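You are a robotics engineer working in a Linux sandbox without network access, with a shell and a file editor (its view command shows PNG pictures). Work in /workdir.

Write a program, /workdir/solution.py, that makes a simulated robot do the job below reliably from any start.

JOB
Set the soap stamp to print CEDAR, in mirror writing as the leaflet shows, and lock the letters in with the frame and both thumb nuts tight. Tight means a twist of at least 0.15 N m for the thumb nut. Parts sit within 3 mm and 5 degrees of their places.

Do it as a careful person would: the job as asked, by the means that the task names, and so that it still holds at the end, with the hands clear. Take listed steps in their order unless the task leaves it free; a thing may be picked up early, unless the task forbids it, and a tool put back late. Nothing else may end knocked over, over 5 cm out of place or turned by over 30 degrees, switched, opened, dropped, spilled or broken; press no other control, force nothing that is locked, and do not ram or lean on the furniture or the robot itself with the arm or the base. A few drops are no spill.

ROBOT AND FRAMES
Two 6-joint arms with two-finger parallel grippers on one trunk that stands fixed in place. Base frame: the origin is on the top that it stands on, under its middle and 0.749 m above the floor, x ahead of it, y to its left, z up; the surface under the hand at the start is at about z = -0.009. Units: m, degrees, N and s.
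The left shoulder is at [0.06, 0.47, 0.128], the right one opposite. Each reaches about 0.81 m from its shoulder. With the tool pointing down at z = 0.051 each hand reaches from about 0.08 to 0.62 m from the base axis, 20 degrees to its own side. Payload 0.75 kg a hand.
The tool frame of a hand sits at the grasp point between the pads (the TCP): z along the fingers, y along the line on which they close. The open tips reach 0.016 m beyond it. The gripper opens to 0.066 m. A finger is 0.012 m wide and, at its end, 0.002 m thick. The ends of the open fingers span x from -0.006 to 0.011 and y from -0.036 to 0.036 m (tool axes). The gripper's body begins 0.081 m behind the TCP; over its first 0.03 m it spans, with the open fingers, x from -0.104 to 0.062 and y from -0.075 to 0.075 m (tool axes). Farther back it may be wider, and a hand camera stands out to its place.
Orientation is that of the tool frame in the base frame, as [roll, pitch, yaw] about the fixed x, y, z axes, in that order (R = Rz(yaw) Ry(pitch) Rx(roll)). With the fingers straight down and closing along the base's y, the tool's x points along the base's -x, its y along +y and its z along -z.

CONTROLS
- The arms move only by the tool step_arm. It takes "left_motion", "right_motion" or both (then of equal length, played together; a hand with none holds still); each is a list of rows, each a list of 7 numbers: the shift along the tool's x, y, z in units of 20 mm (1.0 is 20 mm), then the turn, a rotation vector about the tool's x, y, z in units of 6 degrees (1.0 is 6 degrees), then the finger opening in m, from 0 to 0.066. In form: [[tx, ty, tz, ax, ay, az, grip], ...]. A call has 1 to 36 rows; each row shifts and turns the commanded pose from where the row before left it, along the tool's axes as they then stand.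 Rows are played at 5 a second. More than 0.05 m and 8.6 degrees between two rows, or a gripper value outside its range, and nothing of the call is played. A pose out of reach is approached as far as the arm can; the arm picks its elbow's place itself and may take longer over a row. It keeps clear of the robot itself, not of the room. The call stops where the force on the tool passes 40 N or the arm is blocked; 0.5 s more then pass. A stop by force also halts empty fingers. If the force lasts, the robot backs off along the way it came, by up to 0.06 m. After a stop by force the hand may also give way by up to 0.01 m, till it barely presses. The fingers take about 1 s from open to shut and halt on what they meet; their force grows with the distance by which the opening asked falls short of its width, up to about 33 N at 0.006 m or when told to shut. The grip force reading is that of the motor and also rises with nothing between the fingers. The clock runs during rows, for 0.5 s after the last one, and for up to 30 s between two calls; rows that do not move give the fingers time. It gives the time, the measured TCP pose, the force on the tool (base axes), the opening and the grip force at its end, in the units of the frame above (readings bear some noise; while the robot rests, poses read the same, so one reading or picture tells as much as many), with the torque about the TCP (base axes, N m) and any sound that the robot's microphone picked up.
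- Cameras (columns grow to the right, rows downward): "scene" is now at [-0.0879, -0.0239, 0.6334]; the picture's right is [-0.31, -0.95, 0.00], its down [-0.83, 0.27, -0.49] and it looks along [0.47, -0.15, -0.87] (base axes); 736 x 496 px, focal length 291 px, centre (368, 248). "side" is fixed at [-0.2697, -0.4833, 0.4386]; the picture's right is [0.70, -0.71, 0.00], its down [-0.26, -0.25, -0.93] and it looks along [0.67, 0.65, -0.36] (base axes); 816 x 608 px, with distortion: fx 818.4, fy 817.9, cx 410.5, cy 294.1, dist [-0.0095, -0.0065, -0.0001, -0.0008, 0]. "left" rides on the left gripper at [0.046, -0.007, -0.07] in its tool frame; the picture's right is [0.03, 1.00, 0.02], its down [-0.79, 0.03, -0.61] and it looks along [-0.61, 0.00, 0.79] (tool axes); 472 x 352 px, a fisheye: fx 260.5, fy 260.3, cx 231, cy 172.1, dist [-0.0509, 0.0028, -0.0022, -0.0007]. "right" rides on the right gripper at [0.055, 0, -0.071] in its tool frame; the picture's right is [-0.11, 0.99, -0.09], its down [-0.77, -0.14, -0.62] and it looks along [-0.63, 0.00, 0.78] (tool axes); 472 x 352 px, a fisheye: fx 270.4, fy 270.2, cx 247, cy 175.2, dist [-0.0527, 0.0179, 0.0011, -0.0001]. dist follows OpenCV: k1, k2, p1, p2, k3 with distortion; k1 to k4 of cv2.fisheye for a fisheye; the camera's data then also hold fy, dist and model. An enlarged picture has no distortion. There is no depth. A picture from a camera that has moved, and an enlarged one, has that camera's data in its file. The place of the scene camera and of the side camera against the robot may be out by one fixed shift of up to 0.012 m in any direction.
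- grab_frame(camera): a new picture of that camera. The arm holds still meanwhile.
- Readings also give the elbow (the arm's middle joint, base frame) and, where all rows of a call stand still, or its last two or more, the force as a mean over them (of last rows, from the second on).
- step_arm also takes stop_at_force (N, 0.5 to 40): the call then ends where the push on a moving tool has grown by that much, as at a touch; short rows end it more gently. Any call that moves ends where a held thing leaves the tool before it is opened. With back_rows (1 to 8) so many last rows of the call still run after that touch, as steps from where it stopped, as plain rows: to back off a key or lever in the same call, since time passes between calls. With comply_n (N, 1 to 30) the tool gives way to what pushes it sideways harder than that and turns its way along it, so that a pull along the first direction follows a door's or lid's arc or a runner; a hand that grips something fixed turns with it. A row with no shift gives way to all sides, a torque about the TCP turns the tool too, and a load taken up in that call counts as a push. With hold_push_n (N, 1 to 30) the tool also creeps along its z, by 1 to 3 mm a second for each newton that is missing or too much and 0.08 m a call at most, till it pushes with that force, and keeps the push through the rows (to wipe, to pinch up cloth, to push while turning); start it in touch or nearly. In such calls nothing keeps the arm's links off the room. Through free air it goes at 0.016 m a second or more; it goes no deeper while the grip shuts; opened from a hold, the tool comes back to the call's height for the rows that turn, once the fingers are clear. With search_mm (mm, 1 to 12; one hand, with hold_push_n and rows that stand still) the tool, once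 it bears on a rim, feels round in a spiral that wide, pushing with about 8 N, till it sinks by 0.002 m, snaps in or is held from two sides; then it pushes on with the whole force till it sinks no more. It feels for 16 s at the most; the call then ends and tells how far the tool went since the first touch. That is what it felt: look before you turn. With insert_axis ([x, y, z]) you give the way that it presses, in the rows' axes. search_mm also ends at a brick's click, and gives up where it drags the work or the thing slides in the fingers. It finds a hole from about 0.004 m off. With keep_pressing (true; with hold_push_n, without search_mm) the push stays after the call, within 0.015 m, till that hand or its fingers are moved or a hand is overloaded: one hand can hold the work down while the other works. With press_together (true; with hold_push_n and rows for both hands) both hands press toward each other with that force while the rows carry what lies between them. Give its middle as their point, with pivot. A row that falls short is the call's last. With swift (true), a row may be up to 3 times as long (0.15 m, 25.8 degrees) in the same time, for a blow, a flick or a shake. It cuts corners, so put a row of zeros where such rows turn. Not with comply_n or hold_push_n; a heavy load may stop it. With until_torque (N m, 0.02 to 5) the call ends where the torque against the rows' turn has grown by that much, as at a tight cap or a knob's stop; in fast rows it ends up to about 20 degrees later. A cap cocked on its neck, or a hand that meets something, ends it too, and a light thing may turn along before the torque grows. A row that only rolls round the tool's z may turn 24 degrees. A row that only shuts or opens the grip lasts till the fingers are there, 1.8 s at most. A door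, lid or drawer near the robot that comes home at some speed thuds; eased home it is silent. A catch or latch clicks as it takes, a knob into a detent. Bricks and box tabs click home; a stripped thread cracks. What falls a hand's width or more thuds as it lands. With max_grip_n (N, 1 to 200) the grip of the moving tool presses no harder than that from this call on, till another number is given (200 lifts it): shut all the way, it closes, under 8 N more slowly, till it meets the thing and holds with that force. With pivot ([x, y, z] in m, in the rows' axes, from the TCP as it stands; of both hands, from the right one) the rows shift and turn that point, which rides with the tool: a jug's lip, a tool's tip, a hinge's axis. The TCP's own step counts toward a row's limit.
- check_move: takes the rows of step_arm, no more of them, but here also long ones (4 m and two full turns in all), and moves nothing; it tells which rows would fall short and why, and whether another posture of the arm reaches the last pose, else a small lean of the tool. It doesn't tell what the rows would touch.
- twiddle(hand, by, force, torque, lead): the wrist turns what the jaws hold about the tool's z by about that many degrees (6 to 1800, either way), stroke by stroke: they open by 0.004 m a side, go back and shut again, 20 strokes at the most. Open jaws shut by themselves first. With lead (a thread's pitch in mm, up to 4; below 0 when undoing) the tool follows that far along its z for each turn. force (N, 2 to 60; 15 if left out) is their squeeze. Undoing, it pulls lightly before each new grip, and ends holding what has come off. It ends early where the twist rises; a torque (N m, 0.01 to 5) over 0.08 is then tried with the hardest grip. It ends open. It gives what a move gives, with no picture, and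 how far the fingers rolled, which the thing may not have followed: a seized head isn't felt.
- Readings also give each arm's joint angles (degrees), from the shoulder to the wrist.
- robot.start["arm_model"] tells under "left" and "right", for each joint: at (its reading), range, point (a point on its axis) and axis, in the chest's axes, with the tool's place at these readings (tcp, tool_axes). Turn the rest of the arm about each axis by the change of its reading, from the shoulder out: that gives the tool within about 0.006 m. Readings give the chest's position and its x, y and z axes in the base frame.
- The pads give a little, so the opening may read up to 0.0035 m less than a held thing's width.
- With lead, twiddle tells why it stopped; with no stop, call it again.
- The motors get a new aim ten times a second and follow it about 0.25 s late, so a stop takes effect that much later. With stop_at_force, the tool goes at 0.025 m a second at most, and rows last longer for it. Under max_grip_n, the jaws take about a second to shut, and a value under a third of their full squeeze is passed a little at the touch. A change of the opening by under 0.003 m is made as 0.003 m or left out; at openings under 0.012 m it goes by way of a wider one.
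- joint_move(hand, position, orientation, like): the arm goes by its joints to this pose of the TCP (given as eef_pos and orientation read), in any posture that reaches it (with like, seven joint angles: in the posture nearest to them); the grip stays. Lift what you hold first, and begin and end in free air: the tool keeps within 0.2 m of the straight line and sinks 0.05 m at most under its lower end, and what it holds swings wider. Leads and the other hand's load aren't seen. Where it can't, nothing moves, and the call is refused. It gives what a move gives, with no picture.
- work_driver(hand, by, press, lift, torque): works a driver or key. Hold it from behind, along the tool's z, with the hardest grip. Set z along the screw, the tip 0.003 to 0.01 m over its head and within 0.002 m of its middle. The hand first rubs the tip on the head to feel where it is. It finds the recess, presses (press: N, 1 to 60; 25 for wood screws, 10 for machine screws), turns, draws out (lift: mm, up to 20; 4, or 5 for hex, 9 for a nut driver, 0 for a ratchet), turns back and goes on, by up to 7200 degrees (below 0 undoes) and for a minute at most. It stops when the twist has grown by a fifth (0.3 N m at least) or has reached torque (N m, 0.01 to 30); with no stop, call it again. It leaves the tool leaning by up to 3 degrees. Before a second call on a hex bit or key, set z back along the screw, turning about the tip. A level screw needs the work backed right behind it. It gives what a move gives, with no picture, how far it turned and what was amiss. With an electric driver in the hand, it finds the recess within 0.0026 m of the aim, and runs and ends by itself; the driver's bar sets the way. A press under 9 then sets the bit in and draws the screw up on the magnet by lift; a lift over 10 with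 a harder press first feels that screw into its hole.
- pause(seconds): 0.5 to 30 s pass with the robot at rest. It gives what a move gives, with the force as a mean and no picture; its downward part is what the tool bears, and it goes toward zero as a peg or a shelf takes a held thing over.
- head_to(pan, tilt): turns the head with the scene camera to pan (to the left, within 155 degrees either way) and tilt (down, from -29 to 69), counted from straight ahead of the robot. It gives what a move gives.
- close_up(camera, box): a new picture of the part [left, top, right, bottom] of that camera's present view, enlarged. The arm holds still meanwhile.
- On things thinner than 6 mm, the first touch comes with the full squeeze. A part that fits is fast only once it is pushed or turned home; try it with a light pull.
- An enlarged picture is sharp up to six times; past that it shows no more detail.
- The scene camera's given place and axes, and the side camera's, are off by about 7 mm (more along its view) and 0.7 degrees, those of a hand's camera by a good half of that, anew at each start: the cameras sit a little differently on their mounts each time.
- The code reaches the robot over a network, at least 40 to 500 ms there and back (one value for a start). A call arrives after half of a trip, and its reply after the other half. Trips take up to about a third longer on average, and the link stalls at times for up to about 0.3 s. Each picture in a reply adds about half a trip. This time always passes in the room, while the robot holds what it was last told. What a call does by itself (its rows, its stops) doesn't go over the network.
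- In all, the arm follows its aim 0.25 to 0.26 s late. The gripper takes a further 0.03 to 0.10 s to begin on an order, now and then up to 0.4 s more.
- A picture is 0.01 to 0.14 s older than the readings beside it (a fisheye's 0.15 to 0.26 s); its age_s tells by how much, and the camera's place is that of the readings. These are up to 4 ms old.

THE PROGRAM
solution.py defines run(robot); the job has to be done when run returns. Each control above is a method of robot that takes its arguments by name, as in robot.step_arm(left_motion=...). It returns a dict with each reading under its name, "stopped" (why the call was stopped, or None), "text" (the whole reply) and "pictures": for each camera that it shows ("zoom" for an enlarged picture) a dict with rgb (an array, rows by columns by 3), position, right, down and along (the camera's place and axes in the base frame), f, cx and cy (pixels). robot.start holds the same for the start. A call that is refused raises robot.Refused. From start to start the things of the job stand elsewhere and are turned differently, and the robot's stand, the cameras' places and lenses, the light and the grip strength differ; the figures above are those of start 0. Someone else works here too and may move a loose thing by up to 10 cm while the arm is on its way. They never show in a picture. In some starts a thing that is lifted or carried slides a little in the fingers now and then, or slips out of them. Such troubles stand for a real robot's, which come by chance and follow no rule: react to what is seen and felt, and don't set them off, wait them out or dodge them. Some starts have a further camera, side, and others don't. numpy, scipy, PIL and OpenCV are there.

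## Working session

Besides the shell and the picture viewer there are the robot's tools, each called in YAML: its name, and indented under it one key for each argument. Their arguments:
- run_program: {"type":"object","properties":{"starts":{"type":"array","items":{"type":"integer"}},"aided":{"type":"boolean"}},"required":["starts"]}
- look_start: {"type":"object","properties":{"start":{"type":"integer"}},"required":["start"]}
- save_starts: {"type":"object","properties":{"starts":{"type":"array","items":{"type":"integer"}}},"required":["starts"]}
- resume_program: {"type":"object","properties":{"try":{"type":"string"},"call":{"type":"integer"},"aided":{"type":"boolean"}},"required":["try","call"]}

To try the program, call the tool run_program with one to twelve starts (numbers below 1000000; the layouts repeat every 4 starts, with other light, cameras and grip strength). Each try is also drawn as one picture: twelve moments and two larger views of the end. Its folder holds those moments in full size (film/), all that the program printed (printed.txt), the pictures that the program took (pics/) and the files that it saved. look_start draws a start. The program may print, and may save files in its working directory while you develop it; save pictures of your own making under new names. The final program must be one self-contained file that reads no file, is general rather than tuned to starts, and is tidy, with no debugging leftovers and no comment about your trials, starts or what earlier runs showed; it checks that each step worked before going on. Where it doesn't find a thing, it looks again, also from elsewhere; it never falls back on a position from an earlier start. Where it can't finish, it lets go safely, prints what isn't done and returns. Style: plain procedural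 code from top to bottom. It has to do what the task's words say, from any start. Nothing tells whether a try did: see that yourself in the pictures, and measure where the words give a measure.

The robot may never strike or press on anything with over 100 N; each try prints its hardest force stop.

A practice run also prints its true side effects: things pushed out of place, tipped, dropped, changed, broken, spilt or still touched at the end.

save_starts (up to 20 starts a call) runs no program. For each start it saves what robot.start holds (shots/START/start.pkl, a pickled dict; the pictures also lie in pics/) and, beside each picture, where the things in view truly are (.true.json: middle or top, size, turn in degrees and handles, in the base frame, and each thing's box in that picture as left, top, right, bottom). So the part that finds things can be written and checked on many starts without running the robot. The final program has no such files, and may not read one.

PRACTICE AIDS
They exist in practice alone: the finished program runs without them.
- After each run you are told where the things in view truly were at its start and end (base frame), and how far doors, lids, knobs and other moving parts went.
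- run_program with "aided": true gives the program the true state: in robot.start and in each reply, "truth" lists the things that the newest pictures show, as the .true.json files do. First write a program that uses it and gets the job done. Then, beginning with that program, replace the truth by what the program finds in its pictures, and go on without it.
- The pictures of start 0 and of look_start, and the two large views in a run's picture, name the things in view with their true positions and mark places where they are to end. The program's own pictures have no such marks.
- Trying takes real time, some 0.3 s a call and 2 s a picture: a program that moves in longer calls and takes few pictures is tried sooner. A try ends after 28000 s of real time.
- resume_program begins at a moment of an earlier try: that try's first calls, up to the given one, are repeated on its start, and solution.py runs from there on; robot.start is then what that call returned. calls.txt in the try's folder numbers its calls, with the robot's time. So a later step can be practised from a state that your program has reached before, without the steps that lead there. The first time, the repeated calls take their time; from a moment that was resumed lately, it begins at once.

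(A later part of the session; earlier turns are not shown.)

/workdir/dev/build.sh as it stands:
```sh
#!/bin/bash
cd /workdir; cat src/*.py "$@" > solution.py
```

```bash
cd /workdir && dev/build.sh && python3 dev/lint.py | grep -v "unused local"; awk 'length>120' solution.py; wc -l solution.py src/*.py; cat dev/drop.py
```

```text
unused globals set()
shadows angle in spin
shadows half in visible_edges
shadows angle in sketch
shadows angle in read_letters
shadows angle in forward
shadows angle in pointing_down
shadows half in scene_camera
shadows half in hand_camera
shadows angle in fly_over
shadows angle in seek_stamp
shadows angle in identify_stray
shadows half in usual_hold
shadows half in other_holds
shadows angle in other_holds
shadows angle in free_spots
shadows angle in roll
shadows angle in tighten
1966 lines
  1965 solution.py
   230 src/a_geo.py
   450 src/b_vis.py
   266 src/c_arm.py
   431 src/d_look.py
   172 src/e_plan.py
   416 src/f_job.py
  3930 total


DR = np.random.default_rng()
DROPS = {'frame': 3, 'nut 1': 1, 'nut 2': 1}
_travel = travel
def travel(robot, arm, place):
    name = arm['held']
    if name and DROPS.get(name) and over_holder(place) and not over_holder(grip_now(arm)):
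        DROPS[name] -= 1
        here = grip_now(arm); goal = at_carry_height(name, place); way = (goal - here)[:3, 3] * (1, 1, 0); way /= norm(way)
        short = DR.uniform(-10, 30 if name == 'frame' else 50)
        goal = pose(-way * short) @ about(goal[:3, 3], np.r_[0, 0, 3, DR.normal(size=3) * (2 if name == 'frame' else 6)]) @ goal
        try:
            _travel(robot, arm, goal)
            log('INJECT drop', name, round(short))
            arm['held'] = None; arm['opening'] = arm['gap'] + 12
            move(robot, arm, pose(way * 10) @ goal, pace=14.0)
        except Setback: pass
        arm['held'] = name
        set_fingers(robot, arm, 0)
    _travel(robot, arm, place)
```

```bash
cd /workdir && cat src/a_geo.py src/b_vis.py
```

```text
"""Set the soap stamp to CEDAR, put the keeper frame on and tighten both thumb nuts.

Lengths are in mm and angles in degrees. Poses are 4 x 4 matrices in the frame of the kit board (z = 0 on
its top). The parts are found by fitting their edges to pictures; the same fits calibrate the arms.
"""
import itertools

import cv2
import numpy as np
from numpy.linalg import inv, norm
from scipy.spatial import ConvexHull
from scipy.spatial.transform import Rotation

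# Proportions of the kit, in units that are scaled to the kit at hand.
HOLDER_X, HOLDER_Y, HOLDER_FOOT, HOLDER_TOP = 70.0, 25.05, 1.9, 19.6
POCKET_X, POCKET_Y, POCKET_FLOOR = 41.9, 14.85, 11.2
STUD_X, STUD_R, STUD_TIP_R, STUD_TOP = 54.75, 3.53, 2.64, 32.35
BLOCK_X, BLOCK_Y, BLOCK_TOP, FOOT_Y, FOOT_TOP = 7.9, 9.76, 27.55, 13.43, 8.38
LETTER_TOP, PEN_R = 29.9, 1.25
FRAME_X, FRAME_Y, FRAME_TOP, WINDOW_X, WINDOW_Y, HOLE_R = 68.1, 19.67, 5.05, 41.47, 10.77, 4.03
NUT_R, NUT_FACE_R, NUT_BORE_R, NUT_TOP = 12.0, 10.8, 3.7, 10.75
LETTERS = {
    "C": [[(-4.6, 4.4), (-2.05, 6.75), (1.15, 6.75), (3.6, 4.5), (4.5, 0), (3.6, -4.5), (1.15, -6.75),
           (-2.05, -6.75), (-4.6, -4.4)]],
    "E": [[(-4.4, 6.75), (4.5, 6.75), (4.5, -6.75), (-4.4, -6.75)], [(4.5, 0), (-2.55, 0)]],
    "D": [[(4.5, 6.75), (-1.55, 6.75), (-3.6, 4.6), (-4.45, 0), (-3.6, -4.6), (-1.55, -6.75), (4.5, -6.75),
           (4.5, 6.75)]],
    "A": [[(-4.95, -6.75), (0, 6.75), (4.95, -6.75)], [(-3.4, -2.6), (3.4, -2.6)]],
    "R": [[(4.5, -6.75), (4.5, 6.75), (-1.65, 6.75), (-3.45, 5.4), (-4, 3.1), (-3.45, 0.9), (-1.65, -0.45),
           (4.5, -0.45)], [(-0.3, -0.45), (-4.45, -6.75)]],
    "T": [[(-4.95, 6.75), (4.95, 6.75)], [(0, 6.75), (0, -6.75)]],
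    "L": [[(4.5, 6.75), (4.5, -6.75), (-4.5, -6.75)]],
    "M": [[(-4.95, -6.75), (-4.95, 6.75), (0, -1.7), (4.95, 6.75), (4.95, -6.75)]],
}
WORD = "CEDAR"
NUTS = ("nut 1", "nut 2")
HANDS = ("left", "right")
STEPS = (*WORD, "frame", *NUTS)
LETTER_PITCH, FRAME_SEAT = 16.1, 20.4
STROKES = (54, 36)  # turns of a nut that keep the fingers off the letters, with the camera outside and inside
TIGHT = 0.25  # N m as read at the wrist: what the job asks, the joint's friction and a margin
LEAN = 40.0  # the steepest lean of a hand that keeps its body off the board

# Where the left hand takes pictures, as its place against what it looks at and its heading.
KIT_VIEWS = (((40, 90, 160), 90), ((30, 190, 120), 100), ((10, 40, 130), 170), ((110, 80, 110), 30))
PART_VIEWS = (((0, 0, 90), 20), ((0, 0, 75), 100), ((0, 0, 90), 180))

# Ways to hold a part that lies astray: the turn that lays the line between the pads along y, a point on that
# line, half the width there, and how many mm the fingertips may reach past the point.
HOLDS = {
    "block": [((0, 0, 0), (0, 0, 19), BLOCK_Y, (5, 1, -2.5)), ((0, 0, 90), (0, 0, 16), BLOCK_X, (5, 0, -5))],
    "nut": [((0, 0, 0), (0, 0, NUT_TOP / 2), NUT_R, (3, 0)), ((90, 0, 0), (0, 0, NUT_TOP / 2), NUT_TOP / 2, (0, -5))],
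    "frame": [((angle, 0, 0), (0, (FRAME_Y + WINDOW_Y) / 2, FRAME_TOP / 2), half, (4, 2))
              for angle, half in ((0, 4.45), (15, 4.95), (30, 5.1), (45, 4.95), (90, 2.5))],
}

# The arm: its six joints among the seven readings, their friction, and the fingertips in the tool's frame.
JOINTS = [0, 1, 3, 4, 5, 6]
DROOP = np.array([0, 1.1, 0.5, 0, 0, 0])
BAND = np.array([0.14, 0.78, 0.38, 0.17, 0.28, 0.12])
SCATTER = np.array([0.05, 0.13, 0.17, 0.09, 0.17, 0.1])
TIP, PAD_X = 15.5, 3.0

shapes = {}
parts = {}
arms = {}
world = {"last places": {}, "tight": []}
random = np.random.default_rng(0)


# ---------------------------------------------------------------- poses

def pose(shift=(0, 0, 0), turn=(0, 0, 0)):
    out = np.eye(4)
    out[:3, :3] = cv2.Rodrigues(np.radians(np.array(turn, float)))[0]
    out[:3, 3] = shift
    return out


def up(height):
    return pose((0, 0, height))


def spin(angle):
    return pose(turn=(0, 0, angle))


def carry(frame, points):
    return points @ frame[:3, :3].T + frame[:3, 3]


def about(pivot, twist):
    """The motion that turns by twist[3:] about a point and shifts by twist[:3]."""
    return pose(pivot + twist[:3], twist[3:]) @ pose(-pivot)


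def difference(goal, now):
    """Shift and rotation vector that lead from one pose to another."""
    turn = Rotation.from_matrix(goal[:3, :3] @ now[:3, :3].T).as_rotvec(degrees=True)
    return np.r_[goal[:3, 3] - now[:3, 3], turn]


def heading(frame):
    return np.degrees(np.arctan2(frame[1, 0], frame[0, 0]))


def tilt(frame):
    return np.degrees(np.arccos(np.clip(frame[2, 2], -1, 1)))


def laid_flat(place, height):
    return pose((*place[:2, 3], height), (0, 0, heading(place)))


def sized(length):
    return np.array(length, float) * world["scale"]


def scaled(frame):
    return frame @ np.diag([world["scale"]] * 3 + [1])


# ---------------------------------------------------------------- shapes
# Edges are rows of point and direction; solids are convex, given by their corners.

def line(a, b, spacing=1.6):
    a, b = np.array(a, float), np.array(b, float)
    count = max(1, int(norm(b - a) / spacing) - 1)
    along = (np.arange(count)[:, None] + 1) / (count + 1)
    return [np.c_[a + along * (b - a), np.tile((b - a) / norm(b - a), (count, 1))]]


def rectangle(x, y, z, spacing=1.6):
    return [edge for s in (1, -1) for edge in line((-x, s * y, z), (x, s * y, z), spacing)
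            + line((s * x, -y, z), (s * x, y, z), spacing)]


def uprights(x, y, low, high):
    return [line((a * x, b * y, low), (a * x, b * y, high))[0] for a in (1, -1) for b in (1, -1)]


def circle(x, radius, z, count):
    a = np.arange(count) * 2 * np.pi / count
    return [np.c_[x + radius * np.cos(a), radius * np.sin(a), z + 0 * a, -np.sin(a), np.cos(a), 0 * a]]


def box(xs, ys, zs):
    return [np.array(list(itertools.product(xs, ys, zs)), float)]


def walls(x, y, inner_x, inner_y, zs):
    return [solid for s in (1, -1) for solid in box((s * inner_x, s * x), (-y, y), zs)
            + box((-x, x), (s * inner_y, s * y), zs)]


def drum(x, radius, low, high):
    return [np.concatenate(circle(x, radius, low, 16) + circle(x, radius, high, 16))[:, :3]]


def planes(corners):
    return np.unique(ConvexHull(corners).equations.round(5), axis=0)


def letter_outline(letter):
    """The rim of a raised letter; its outside lies to the right of each edge's direction."""
    strokes = [np.array(pair, float) for path in LETTERS[letter] for pair in zip(path, path[1:])]
    rim = []
    for a, b in strokes + [stroke[::-1] for stroke in strokes]:
        side = np.array([b[1] - a[1], a[0] - b[0]]) / norm(b - a) * PEN_R
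        rim += line((*(a + side), LETTER_TOP), (*(b + side), LETTER_TOP), 1.0)
    rim = np.concatenate(rim)
    for a, b in strokes:
        share = np.clip((rim[:, :2] - a) @ (b - a) / norm(b - a) ** 2, 0, 1)
        rim = rim[norm(rim[:, :2] - a - share[:, None] * (b - a), axis=1) > PEN_R - 0.01]
    return rim


def add_shape(name, edges, solids, drums=(), rim=None):
    solids = solids + [drum(*each)[0] for each in drums]
    shapes[name] = {"edges": np.concatenate(edges), "drums": drums, "rim": rim, "hulls": solids,
                    "corners": np.concatenate(solids), "solids": [planes(each) for each in solids]}


def kind(name):
    return "nut" if name in NUTS else "block" if name in LETTERS else name


def corners_of(name, place):
    return carry(scaled(place), shapes[name]["corners"])


def lowest(name, place):
    return corners_of(name, place)[:, 2].min()


def build_shapes():
    ends = (STUD_X, -STUD_X)
    add_shape("holder",
              rectangle(HOLDER_X, HOLDER_Y, HOLDER_TOP, 2) + rectangle(HOLDER_X, HOLDER_Y, HOLDER_FOOT, 6)
              + uprights(HOLDER_X, HOLDER_Y, HOLDER_FOOT, HOLDER_TOP) + rectangle(POCKET_X, POCKET_Y, HOLDER_TOP, 3)
              + [circle(x, STUD_TIP_R, STUD_TOP, 10)[0] for x in ends]
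              + [circle(x, STUD_R, HOLDER_TOP, 12)[0] for x in ends],
              walls(HOLDER_X, HOLDER_Y, POCKET_X, POCKET_Y, (HOLDER_FOOT, HOLDER_TOP))
              + box((-HOLDER_X, HOLDER_X), (-HOLDER_Y, HOLDER_Y), (HOLDER_FOOT, POCKET_FLOOR)),
              [(x, STUD_R, HOLDER_TOP - 0.5, STUD_TOP - 1.2) for x in ends])
    add_shape("frame",
              rectangle(FRAME_X, FRAME_Y, FRAME_TOP, 2) + rectangle(FRAME_X, FRAME_Y, 0, 4)
              + rectangle(WINDOW_X, WINDOW_Y, FRAME_TOP, 2) + rectangle(WINDOW_X, WINDOW_Y, 0, 4)
              + [circle(x, HOLE_R, FRAME_TOP, 24)[0] for x in ends],
              walls(FRAME_X, FRAME_Y, WINDOW_X, WINDOW_Y, (0, FRAME_TOP)))
    for name in NUTS:
        faces = [circle(0, radius, z, 28)[0] for radius in (NUT_FACE_R, NUT_BORE_R) for z in (0, NUT_TOP)]
        add_shape(name, faces + circle(0, NUT_R, 0.9, 40), drum(0, NUT_FACE_R, 0, NUT_TOP),
                  [(0, NUT_R, 0.9, NUT_TOP - 1)])
    for letter in LETTERS:
        add_shape(letter,
                  rectangle(BLOCK_X, BLOCK_Y, BLOCK_TOP) + uprights(BLOCK_X, BLOCK_Y, FOOT_TOP, BLOCK_TOP)
                  + rectangle(BLOCK_X, FOOT_Y, 0) + uprights(BLOCK_X, FOOT_Y, 0, FOOT_TOP)
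                  + rectangle(BLOCK_X, FOOT_Y, FOOT_TOP)[::2]
                  + [line((a * BLOCK_X, b * BLOCK_Y, FOOT_TOP), (a * BLOCK_X, b * FOOT_Y, FOOT_TOP), 1)[0]
                     for a in (1, -1) for b in (1, -1)],
                  box((-BLOCK_X, BLOCK_X), (-FOOT_Y, FOOT_Y), (0, FOOT_TOP))
                  + box((-BLOCK_X, BLOCK_X), (-BLOCK_Y, BLOCK_Y), (0, BLOCK_TOP))
                  + box((-5.8, 5.8), (-8, 8), (0, LETTER_TOP)), rim=letter_outline(letter))
    # A finger is in mm in the tool's frame, as it stands on the +y side with the gripper shut.
    add_shape("finger",
              line((8.32, -0.1, 15.56), (-1.48, -0.2, 15.31), 0.7) + line((-1.48, -0.2, 15.31), (-16.16, 3.92, -25))
              + line((8.26, 1.4, 15.87), (12.4, 10.69, -5), 1),
              [np.concatenate(box((-1.5, 8.3), (-0.2, 1.4), (15.8,)) + box((-18, 17.5), (4.4, 22), (-30,))),
               np.concatenate(box((-16, 16), (4, 19), (-22,)) + box((-24, 27), (6, 45), (-38, -60)))])


# ---------------------------------------------------------------- fitting shapes to pictures
# A camera is a dict with its pose, its enlarged pictures and the fingers that stand before it.

def stated_pose(picture):
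    out = pose(np.array(picture["position"]) * 1000)
    out[:3, :3] = Rotation.from_matrix(np.array([picture[k] for k in ("right", "down", "along")]).T).as_matrix()
    return out


def prepare(picture):
    """A picture with its exposure evened out, its grain measured and its lens data."""
    rgb = np.sqrt(picture["rgb"].astype(np.float32) + 8)
    mix = np.array([[0.577, 0.577, 0.577], [1.06, -1.06, 0], [0.61, 0.61, -1.22]], np.float32)
    image = cv2.GaussianBlur(rgb @ mix.T * np.float32(200 / np.median(rgb)), (0, 0), 0.8)
    grain = np.median(norm(cv2.blur(image[:, 2:] - image[:, :-2], (1, 5)), axis=2)) / 2
    return {"rgb": picture["rgb"], "image": image, "grain": max(0.5, grain), "f": picture["f"], "maps": {},
            "centre": np.array([picture["cx"], picture["cy"]]) - 0.5, "size": np.array(image.shape[1::-1])}


def pixels(view, points):
    return points[..., :2] / np.maximum(points[..., 2:], 1) * view["f"] + view["centre"]


def normals(view, to_camera, edges):
    here = pixels(view, carry(to_camera, edges[:, :3]))
    step = pixels(view, carry(to_camera, edges[:, :3] + 0.1 * edges[:, 3:])) - here
    return here, np.c_[step[:, 1], -step[:, 0]] / (norm(step, axis=1)[:, None] + 1e-9)


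def hidden(points, eye, frame, solids):
    """Which of the points lie behind these solids, as seen from the eye."""
    points, eye = carry(inv(frame), points), carry(inv(frame), eye)
    out = np.zeros(len(points), bool)
    for solid in solids:
        rate = (eye - points) @ solid[:, :3].T
        cut = -(points @ solid[:, :3].T + solid[:, 3] + 0.1) / np.where(abs(rate) < 1e-9, 1e-9, rate)
        out |= np.where(rate < 0, cut, 0).max(1, initial=0) < np.where(rate < 0, 1, cut).min(1, initial=1)
    return out


def moved_edges(motion, edges):
    return np.c_[carry(motion, edges[:, :3]), edges[:, 3:] @ motion[:3, :3].T]


def finger_frames(tool, gap):
    return [tool @ np.diag([1, side, 1, 1]) @ pose((0, gap / 2, 0)) for side in (1, -1)]


def visible_edges(camera, name, place):
    """The edges of a part at this place that the camera can see."""
    shape, frame, eye = shapes[name], scaled(place), camera["pose"][:3, 3]
    local = carry(inv(frame), eye)
    edges = [shape["edges"]]
    for x, radius, low, high in shape["drums"]:
        half = np.arccos(min(1, radius / np.hypot(local[0] - x, local[1])))
        for a in np.arctan2(local[1], local[0] - x) + np.array([half, -half]):
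            foot = (x + radius * np.cos(a), radius * np.sin(a))
            edges += line((*foot, low), (*foot, high), 1.2)
    edges = moved_edges(frame, np.concatenate(edges))
    edges = edges[~hidden(edges[:, :3], eye, frame, shape["solids"])]
    if shape["rim"] is not None and local[2] - LETTER_TOP > 0.6 * norm(local[:2]):
        rim = shape["rim"]
        rays = (local - rim[:, :3]) / (local[2] - LETTER_TOP)
        edges = np.r_[edges, moved_edges(frame, rim[rays[:, 0] * rim[:, 4] - rays[:, 1] * rim[:, 3] < 0.08])]
    seen = np.zeros(len(edges), bool)
    for view in camera["views"]:
        seen |= inside(view, pixels(view, carry(inv(camera["pose"]), edges[:, :3])))
    edges = edges[seen]
    for other, there in parts.items():
        if other != name and len(edges):
            edges = edges[~hidden(edges[:, :3], eye, scaled(there), shapes[other]["solids"])]
    for finger in camera["fingers"]:
        padded = [solid - [0, 0, 0, 0.7] for solid in shapes["finger"]["solids"]]
        edges = edges[~hidden(edges[:, :3], eye, camera["pose"] @ finger, padded)]
    return edges


def inside(view, spots):
    return (spots > 4).all(-1) & (spots < view["size"] - 5).all(-1)


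def edge_maps(view, blur):
    """For eight directions, how clearly an edge runs that way near each pixel."""
    if blur not in view["maps"]:
        smooth = cv2.GaussianBlur(view["image"], (0, 0), 0.8)
        dx, dy = cv2.Sobel(smooth, -1, 1, 0) / 8, cv2.Sobel(smooth, -1, 0, 1) / 8
        xx, yy, xy = (dx * dx).sum(2), (dy * dy).sum(2), (dx * dy).sum(2)
        total = xx + yy + (1.5 + 2 * view["grain"]) ** 2
        maps = []
        for a in np.arange(8) * np.pi / 4:
            match = ((xx - yy) * np.cos(a) + 2 * xy * np.sin(a)) / total
            maps.append(cv2.GaussianBlur(np.maximum(match, 0.3 * match).astype(np.float32), (0, 0), blur))
        view["maps"][blur] = np.pad(np.array(maps)[:, 1:-1, 1:-1], ((0, 0), (1, 1), (1, 1)))
    return view["maps"][blur]


def search(cameras, edges, pivot, spread, tries):
    """The motion of these edges that best lays them on the pictures, by a narrowing random search."""
    edges = edges[random.permutation(len(edges))[:300]]
    views = [(view, inv(camera["pose"])) for camera in cameras for view in camera["views"]]
    best, spread = np.zeros((1, 6)), np.array(spread, float)
< truncated lines 334-396 >
...]) + np.eye(len(step)),
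                               rates.T @ (weight * offset) - so_far)
    return step


def align(camera, edges, pivot, spread, reaches=(5, 4, 3, 2, 2)):
    """The small motion that lays these edges exactly on the pictures."""
    motion, so_far = np.eye(4), np.zeros(6)
    for reach in reaches:
        points, rate, offset, clear = measure(camera, moved_edges(motion, edges), reach)
        step = robust_step(twist_rates(points, rate, pivot) * spread, offset, clear, so_far, reach)
        so_far += step
        motion = about(pivot, step * spread) @ motion
    return motion


def fit_part(camera, name, place, spread, pivot=None, tries=500):
    """Where a part is, starting from a guess, and how well the pictures confirm it."""
    pivot = place[:3, 3] if pivot is None else pivot
    edges = visible_edges(camera, name, place)
    if len(edges) < 15:
        return place, 0.0
    if tries:
        place = search([camera], edges, pivot, spread, tries) @ place
    for reaches in ((5, 4, 3), (3, 2, 2)):
        place = align(camera, visible_edges(camera, name, place), pivot, spread, reaches) @ place
    return place, support(camera, visible_edges(camera, name, place))


def all_edges(camera, names):
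    return np.concatenate([np.zeros((0, 6))] + [visible_edges(camera, name, parts[name]) for name in names])


def fit_camera(camera, names, pivot, spread, tries=0):
    """Correct a camera's pose from the parts that it sees; tells how well the pictures confirm it."""
    if tries:
        camera["pose"] = inv(search([camera], all_edges(camera, names), pivot, spread, tries)) @ camera["pose"]
    for reaches in ((6, 5, 4), (3, 2, 2)):
        edges = all_edges(camera, names)
        camera["pose"] = inv(align(camera, edges, pivot, spread, reaches)) @ camera["pose"]
    return support(camera, edges)


def fit_together(camera, spreads, own_spread, reaches):
    """Fit a camera's pose together with the places of parts, each of which may be off by about its spread."""
    names, centre = list(spreads), parts["holder"][:3, 3].copy()
    spread = np.array([own_spread, *spreads.values()], float)
    so_far = np.zeros(spread.size)
    for reach in reaches:
        rows = []
        for k, name in enumerate(names, 1):
            points, rate, offset, clear = measure(camera, visible_edges(camera, name, parts[name]), reach)
            rates = np.zeros((len(points), spread.size))
            rates[:, :6] = -twist_rates(points, rate, centre)
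            rates[:, 6 * k:6 * k + 6] = twist_rates(points, rate, parts[name][:3, 3])
            rows.append(np.c_[rates * spread.ravel(), offset, clear])
        rows = np.concatenate(rows)
        step = robust_step(rows[:, :-2], rows[:, -2], rows[:, -1], so_far, reach)
        so_far += step
        twists = step.reshape(-1, 6) * spread
        camera["pose"] = about(centre, twists[0]) @ camera["pose"]
        for name, twist in zip(names, twists[1:]):
            parts[name] = about(parts[name][:3, 3], twist) @ parts[name]


# ---------------------------------------------------------------- finding parts anywhere on the table

def tones(rgb):
    mix = np.array([[0.33, 0.33, 0.33], [1.2, -1.2, 0], [0.4, 0.4, -0.8]], np.float32)
    return np.log(rgb.astype(np.float32) + 15) @ mix.T


def plan_view(camera, view, height, cell):
    """A picture redrawn as from above for things at one height, and the place of each of its cells."""
    eye = camera["pose"][:3, 3]
    rays = np.c_[(box((0, 1), (0, 1), (0,))[0][:, :2] * view["size"] - view["centre"]) / view["f"], np.ones(4)]
    rays = rays @ camera["pose"][:3, :3].T
    corners = eye[:2] + rays[:, :2] * (height - eye[2]) / np.minimum(rays[:, 2:], -0.3)
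    low, high = corners.min(0), corners.max(0)
    xs, ys = np.meshgrid(np.arange(low[0], high[0], cell), np.arange(low[1], high[1], cell))
    grid = np.dstack([xs, ys, np.full_like(xs, height)])
    spots = pixels(view, carry(inv(camera["pose"]), grid)).astype(np.float32)
    blur = max(0.5, 0.4 * cell * view["f"] / norm(grid.mean((0, 1)) - eye))
    smooth = cv2.GaussianBlur(tones(view["rgb"]), (0, 0), blur)
    return cv2.remap(smooth, spots, None, cv2.INTER_LINEAR, borderMode=cv2.BORDER_REPLICATE), grid, inside(view, spots)


def sketch(name, angle, cell, slant=np.zeros(2)):
    """A part's look from above at this heading, less its mean, and the weight of each cell (in kit units)."""
    board, black, steel, red, cream = (85, 115, 110), (48, 50, 52), (140, 143, 142), (180, 62, 42), (185, 175, 115)
    radius = 12 if name in LETTERS else 22 if name in NUTS else 95
    cells = 2 * int(radius / cell) + 1
    canvas = np.zeros((4 * cells, 4 * cells, 4), np.uint8)

    def paint(outline, colour, depth=0.0, width=0.0):
        outline = np.array(outline, float)[:, :2] @ spin(angle)[:2, :2].T
        spots = ((np.r_[outline, outline + slant * depth] * 4 / cell + 2 * cells - 0.5) * 16).astype(np.int32)
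        if width:
            cv2.polylines(canvas, [spots[:len(outline)]], False, (*colour, 255), int(width * 4 / cell), shift=4)
        else:
            cv2.fillConvexPoly(canvas, cv2.convexHull(spots), (*colour, 255), shift=4)

    def oblong(x, y):
        return box((-x, x), (-y, y), (0,))[0]

    if name in LETTERS:
        paint(oblong(BLOCK_X - 0.3, BLOCK_Y - 0.3), black)
        for path in LETTERS[name]:
            paint(path, cream, width=2.1 * PEN_R)
    elif name in NUTS:
        paint(circle(0, NUT_R + 3, 0, 24)[0], board, NUT_TOP)
        paint(circle(0, NUT_R, 0, 24)[0], red, NUT_TOP)
        paint(circle(0, NUT_BORE_R, 0, 12)[0], (60, 25, 18))
    elif name == "holder":
        paint(oblong(HOLDER_X + 9, HOLDER_Y + 9), board, HOLDER_TOP)
        paint(oblong(HOLDER_X, HOLDER_Y), black, HOLDER_TOP)
        for x in (STUD_X, -STUD_X):
            paint(circle(x, STUD_R, 0, 12)[0], steel, HOLDER_TOP - STUD_TOP)
    else:
        paint(oblong(FRAME_X + 6, FRAME_Y + 6), (65, 90, 86), FRAME_TOP)
        for bar in walls(FRAME_X, FRAME_Y, WINDOW_X, WINDOW_Y, (0,)):
            paint(bar, steel, FRAME_TOP / 2)
        for x in (STUD_X, -STUD_X):
            paint(circle(x, HOLE_R, 0, 12)[0], black)
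    area = canvas[..., 3:].astype(np.float32) / 255
    small = cv2.resize(np.dstack([tones(canvas[..., :3]) * area, area]), (cells, cells), interpolation=cv2.INTER_AREA)
    drawing, weight = small[..., :3] / np.maximum(small[..., 3:], 1e-3), small[..., 3:] / small[..., 3].sum()
    return drawing - (drawing * weight).sum((0, 1)), weight


def likeness(plan, drawing, weight):
    """Normalised correlation of a sketch with every spot of a plan view."""
    energy = (drawing ** 2 * weight).sum()
    match = sum(cv2.filter2D(plan[..., k], -1, (drawing * weight)[..., k]) for k in range(3))
    variance = cv2.filter2D((plan ** 2).sum(2), -1, weight) - (cv2.filter2D(plan, -1, weight) ** 2).sum(2)
    return match / np.sqrt(energy * (np.maximum(variance, 0) + 0.1 * energy))


def first(row):
    return row[0]


def best_apart(found, count, apart=12):
    """The best of these (likeness, place, ...) finds, without those that repeat a better one's place."""
    kept = []
    for find in sorted(found, key=first, reverse=True):
        if len(kept) < count and all(norm((find[1] - other[1])[:3, 3]) > sized(apart) for other in kept):
            kept.append(find)
    return kept


def read_letters(camera, floor):
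    """Likeness, place and letter of each block that stands face up at this height."""
    kinds = list(itertools.product(LETTERS, range(0, 360, 10)))
    drawings, weights = map(np.array, zip(*[sketch(letter, angle, 1.0) for letter, angle in kinds]))
    energy = (drawings ** 2 * weights).sum((1, 2, 3))
    drawings = (drawings * weights).transpose(0, 3, 1, 2).reshape(len(kinds), -1)
    weights, found = weights[:36].reshape(36, -1), []
    for view in camera["views"]:
        plan, grid, valid = plan_view(camera, view, floor + sized(LETTER_TOP - 0.7), sized(1))
        fine = plan[..., 0] - cv2.GaussianBlur(plan[..., 0], (0, 0), 2)
        detail = cv2.GaussianBlur(fine ** 2, (0, 0), 5) * valid
        peaks = np.argwhere((detail == cv2.dilate(detail, np.ones((11, 11)))) & (detail > 0))
        plan, grid = (np.pad(layer, ((24, 24), (24, 24), (0, 0)), "edge") for layer in (plan, grid))
        for i, j in peaks[np.argsort(-detail[tuple(peaks.T)])[:120]]:
            windows = np.lib.stride_tricks.sliding_window_view(plan[i:i + 49, j:j + 49], (25, 25), (0, 1))
            windows = windows.reshape(625, 3, 625)
            variance = (windows ** 2).sum(1) @ weights.T - ((windows @ weights.T) ** 2).sum(1)
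            scores = windows.reshape(625, -1) @ drawings.T / np.sqrt(
                energy * (np.tile(np.maximum(variance, 0), len(LETTERS)) + 0.1 * energy))
            spot, best = np.unravel_index(scores.argmax(), scores.shape)
            x, y, _ = grid[i + 12 + spot // 25, j + 12 + spot % 25]
            found.append((scores[spot, best], pose((x, y, floor), (0, 0, kinds[best][1])), kinds[best][0]))
    return best_apart(found, 40)


def candidates(camera, name, floor=0.0, count=4):
    """The likeliest places of a part that stands upright at this height, with their likeness."""
    if name in LETTERS:
        if ("letters", floor) not in camera:
            camera["letters", floor] = read_letters(camera, floor)
        return [(score, place) for score, place, letter in camera["letters", floor] if letter == name][:count]
    if name in NUTS:
        top, cell, angles = NUT_TOP, 2.0, [0]
    else:
        top, cell, angles = HOLDER_TOP if name == "holder" else FRAME_TOP, 3.5, range(-180, 0, 5)
    found = []
    for view in camera["views"]:
        plan, grid, valid = plan_view(camera, view, floor + sized(top), sized(cell))
        ray = camera["pose"][:3, 3] - grid[valid].mean(0)
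        scores = np.array([likeness(plan, *sketch(name, a, cell, ray[:2] / ray[2])) for a in angles])
        best = scores.max(0) * valid
        for i, j in np.argwhere((best == cv2.dilate(best, np.ones((13, 13)))) & (best > 0.35)):
            found.append((best[i, j], pose((*grid[i, j, :2], floor), (0, 0, angles[scores[:, i, j].argmax()]))))
    return best_apart(found, count)


def colour_clue(view, name):
    """For each pixel, from 1 where it has this nut's or block's colour to -1; the green board is the yardstick."""
    logs = cv2.GaussianBlur(np.log(view["rgb"].astype(np.float32) + 15), (0, 0), 1)
    shades = logs[..., :2] - logs[..., 1:]
    board = np.median(shades[shades[..., 0] <= np.percentile(shades[..., 0], 15)], axis=0)
    red, yellow = cv2.split(shades - np.clip(board, (-0.4, -0.1), (-0.05, 0.2)))
    redness = red - yellow / 4 - 0.5
    return np.clip(10 * (redness if name in NUTS else np.minimum(yellow - 0.3, -redness)), -1, 1)


def silhouette(view, to_camera, name):
    mask = np.zeros(view["size"][::-1], np.uint8)
    for hull in shapes[name]["hulls"]:
        spots = np.clip(pixels(view, carry(to_camera, hull)), -5000, 5000)
        cv2.fillConvexPoly(mask, cv2.convexHull((spots * 16).astype(np.int32)), 1, shift=4)
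    return mask.view(bool)


def fresh_clue(camera, view, name):
    """The colour clue, less what the known parts and the fingers account for."""
    clue = colour_clue(view, name)
    for other, place in parts.items():
        covered = silhouette(view, inv(camera["pose"]) @ scaled(place), other)
        clue[covered] = np.clip(clue[covered], -0.3, 0.1 if kind(other) == kind(name) else 1)
    for finger in camera["fingers"]:
        clue[silhouette(view, finger, "finger")] = 0
    return clue


def colour_patches(camera, name):
    """Places of the largest fresh patches of a part's colour, with the share of its size that they fill."""
    found = []
    for view in camera["views"]:
        _, grid, valid = plan_view(camera, view, 15, sized(2))
        spots = pixels(view, carry(inv(camera["pose"]), grid)).astype(np.float32)
        plan = cv2.remap(np.maximum(fresh_clue(camera, view, name), 0), spots, None, cv2.INTER_LINEAR,
                         borderMode=cv2.BORDER_REPLICATE)
        share = (cv2.GaussianBlur(plan, (0, 0), 4) - 1.5 * cv2.GaussianBlur(plan, (0, 0), 12)) * valid
        peaks = (share == cv2.dilate(share, np.ones((21, 21)))) & (share > 0.08)
        found += [(score, pose(point)) for score, point in zip(share[peaks], grid[peaks])]
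    return best_apart(found, 30)


def outline_fits(cameras, name, middle):
    """Poses near a point, any way up, in which a part's outline covers its colour in all these pictures."""
    corners, crops = sized(shapes[name]["corners"]), []
    centre = corners.mean(0)
    for camera in cameras:
        view, to_camera = camera["views"][0], inv(camera["pose"])
        local = carry(to_camera, middle)
        zoom = 60 * local[2] / view["f"] / (norm(corners - centre, axis=1).max() + 35)
        shift = 60 - zoom * pixels(view, local)
        clue = cv2.GaussianBlur(fresh_clue(camera, view, name), (0, 0), 1 / zoom)
        crops.append({"clue": cv2.warpAffine(clue, np.c_[zoom * np.eye(2), shift], (120, 120)), "size": (120, 120),
                      "f": zoom * view["f"], "centre": zoom * view["centre"] + shift, "to camera": to_camera})

    def rated(place):
        cover = sum(crop["clue"][silhouette(crop, crop["to camera"] @ scaled(place), name)].sum() for crop in crops)
        return cover, place

    fits = [rated(pose(middle + random.normal(size=3) * 8, turn) @ pose(-centre))
            for turn in Rotation.from_quat(random.normal(size=(80, 4))).as_rotvec(degrees=True)]
    for stride, keep in ((6, 60), (4, 40), (2, 20), (1, 12)):
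        for k, _ in itertools.product(range(len(fits)), range(70)):
            twist = random.normal(size=6) * random.random(6) * stride * (1, 1, 1, 6, 6, 6)
            trial = rated(about(carry(fits[k][1], centre), twist) @ fits[k][1])
            fits[k] = max(fits[k], trial, key=first)
        fits = sorted(fits, key=first)[-keep:]
    return [(cover / max(fits[-1][0], 1), place) for cover, place in fits]


def coarse_copy(camera):
    view = camera["views"][0]
    cx, cy = (view["centre"] + 0.5) / 4
    small = cv2.resize(view["rgb"], None, fx=0.25, fy=0.25, interpolation=cv2.INTER_AREA)
    return dict(camera, views=[prepare({"rgb": small, "f": view["f"] / 4, "cx": cx, "cy": cy})])


def frame_fits(cameras, guess):
    """Poses near a guess, rolled any way, in which the frame's edges match all these pictures."""
    stages, fits = ((list(map(coarse_copy, cameras)), (15, 15, 10, 8, 15, 8)), (cameras, (3, 3, 3, 2, 5, 2))), []
    for y, z, roll_angle in itertools.product((-70, -35, 0, 35, 70), (-20, 15), (0, 60, -60)):
        place = guess @ pose((0, y, z), (roll_angle, 0, 0))
        for copies, spread in stages:
            edges = moved_edges(scaled(place), shapes["frame"]["edges"][::3])
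            place = search(copies, edges, place[:3, 3], spread, 1500) @ place
        fits.append((0, place))
    return fits
```

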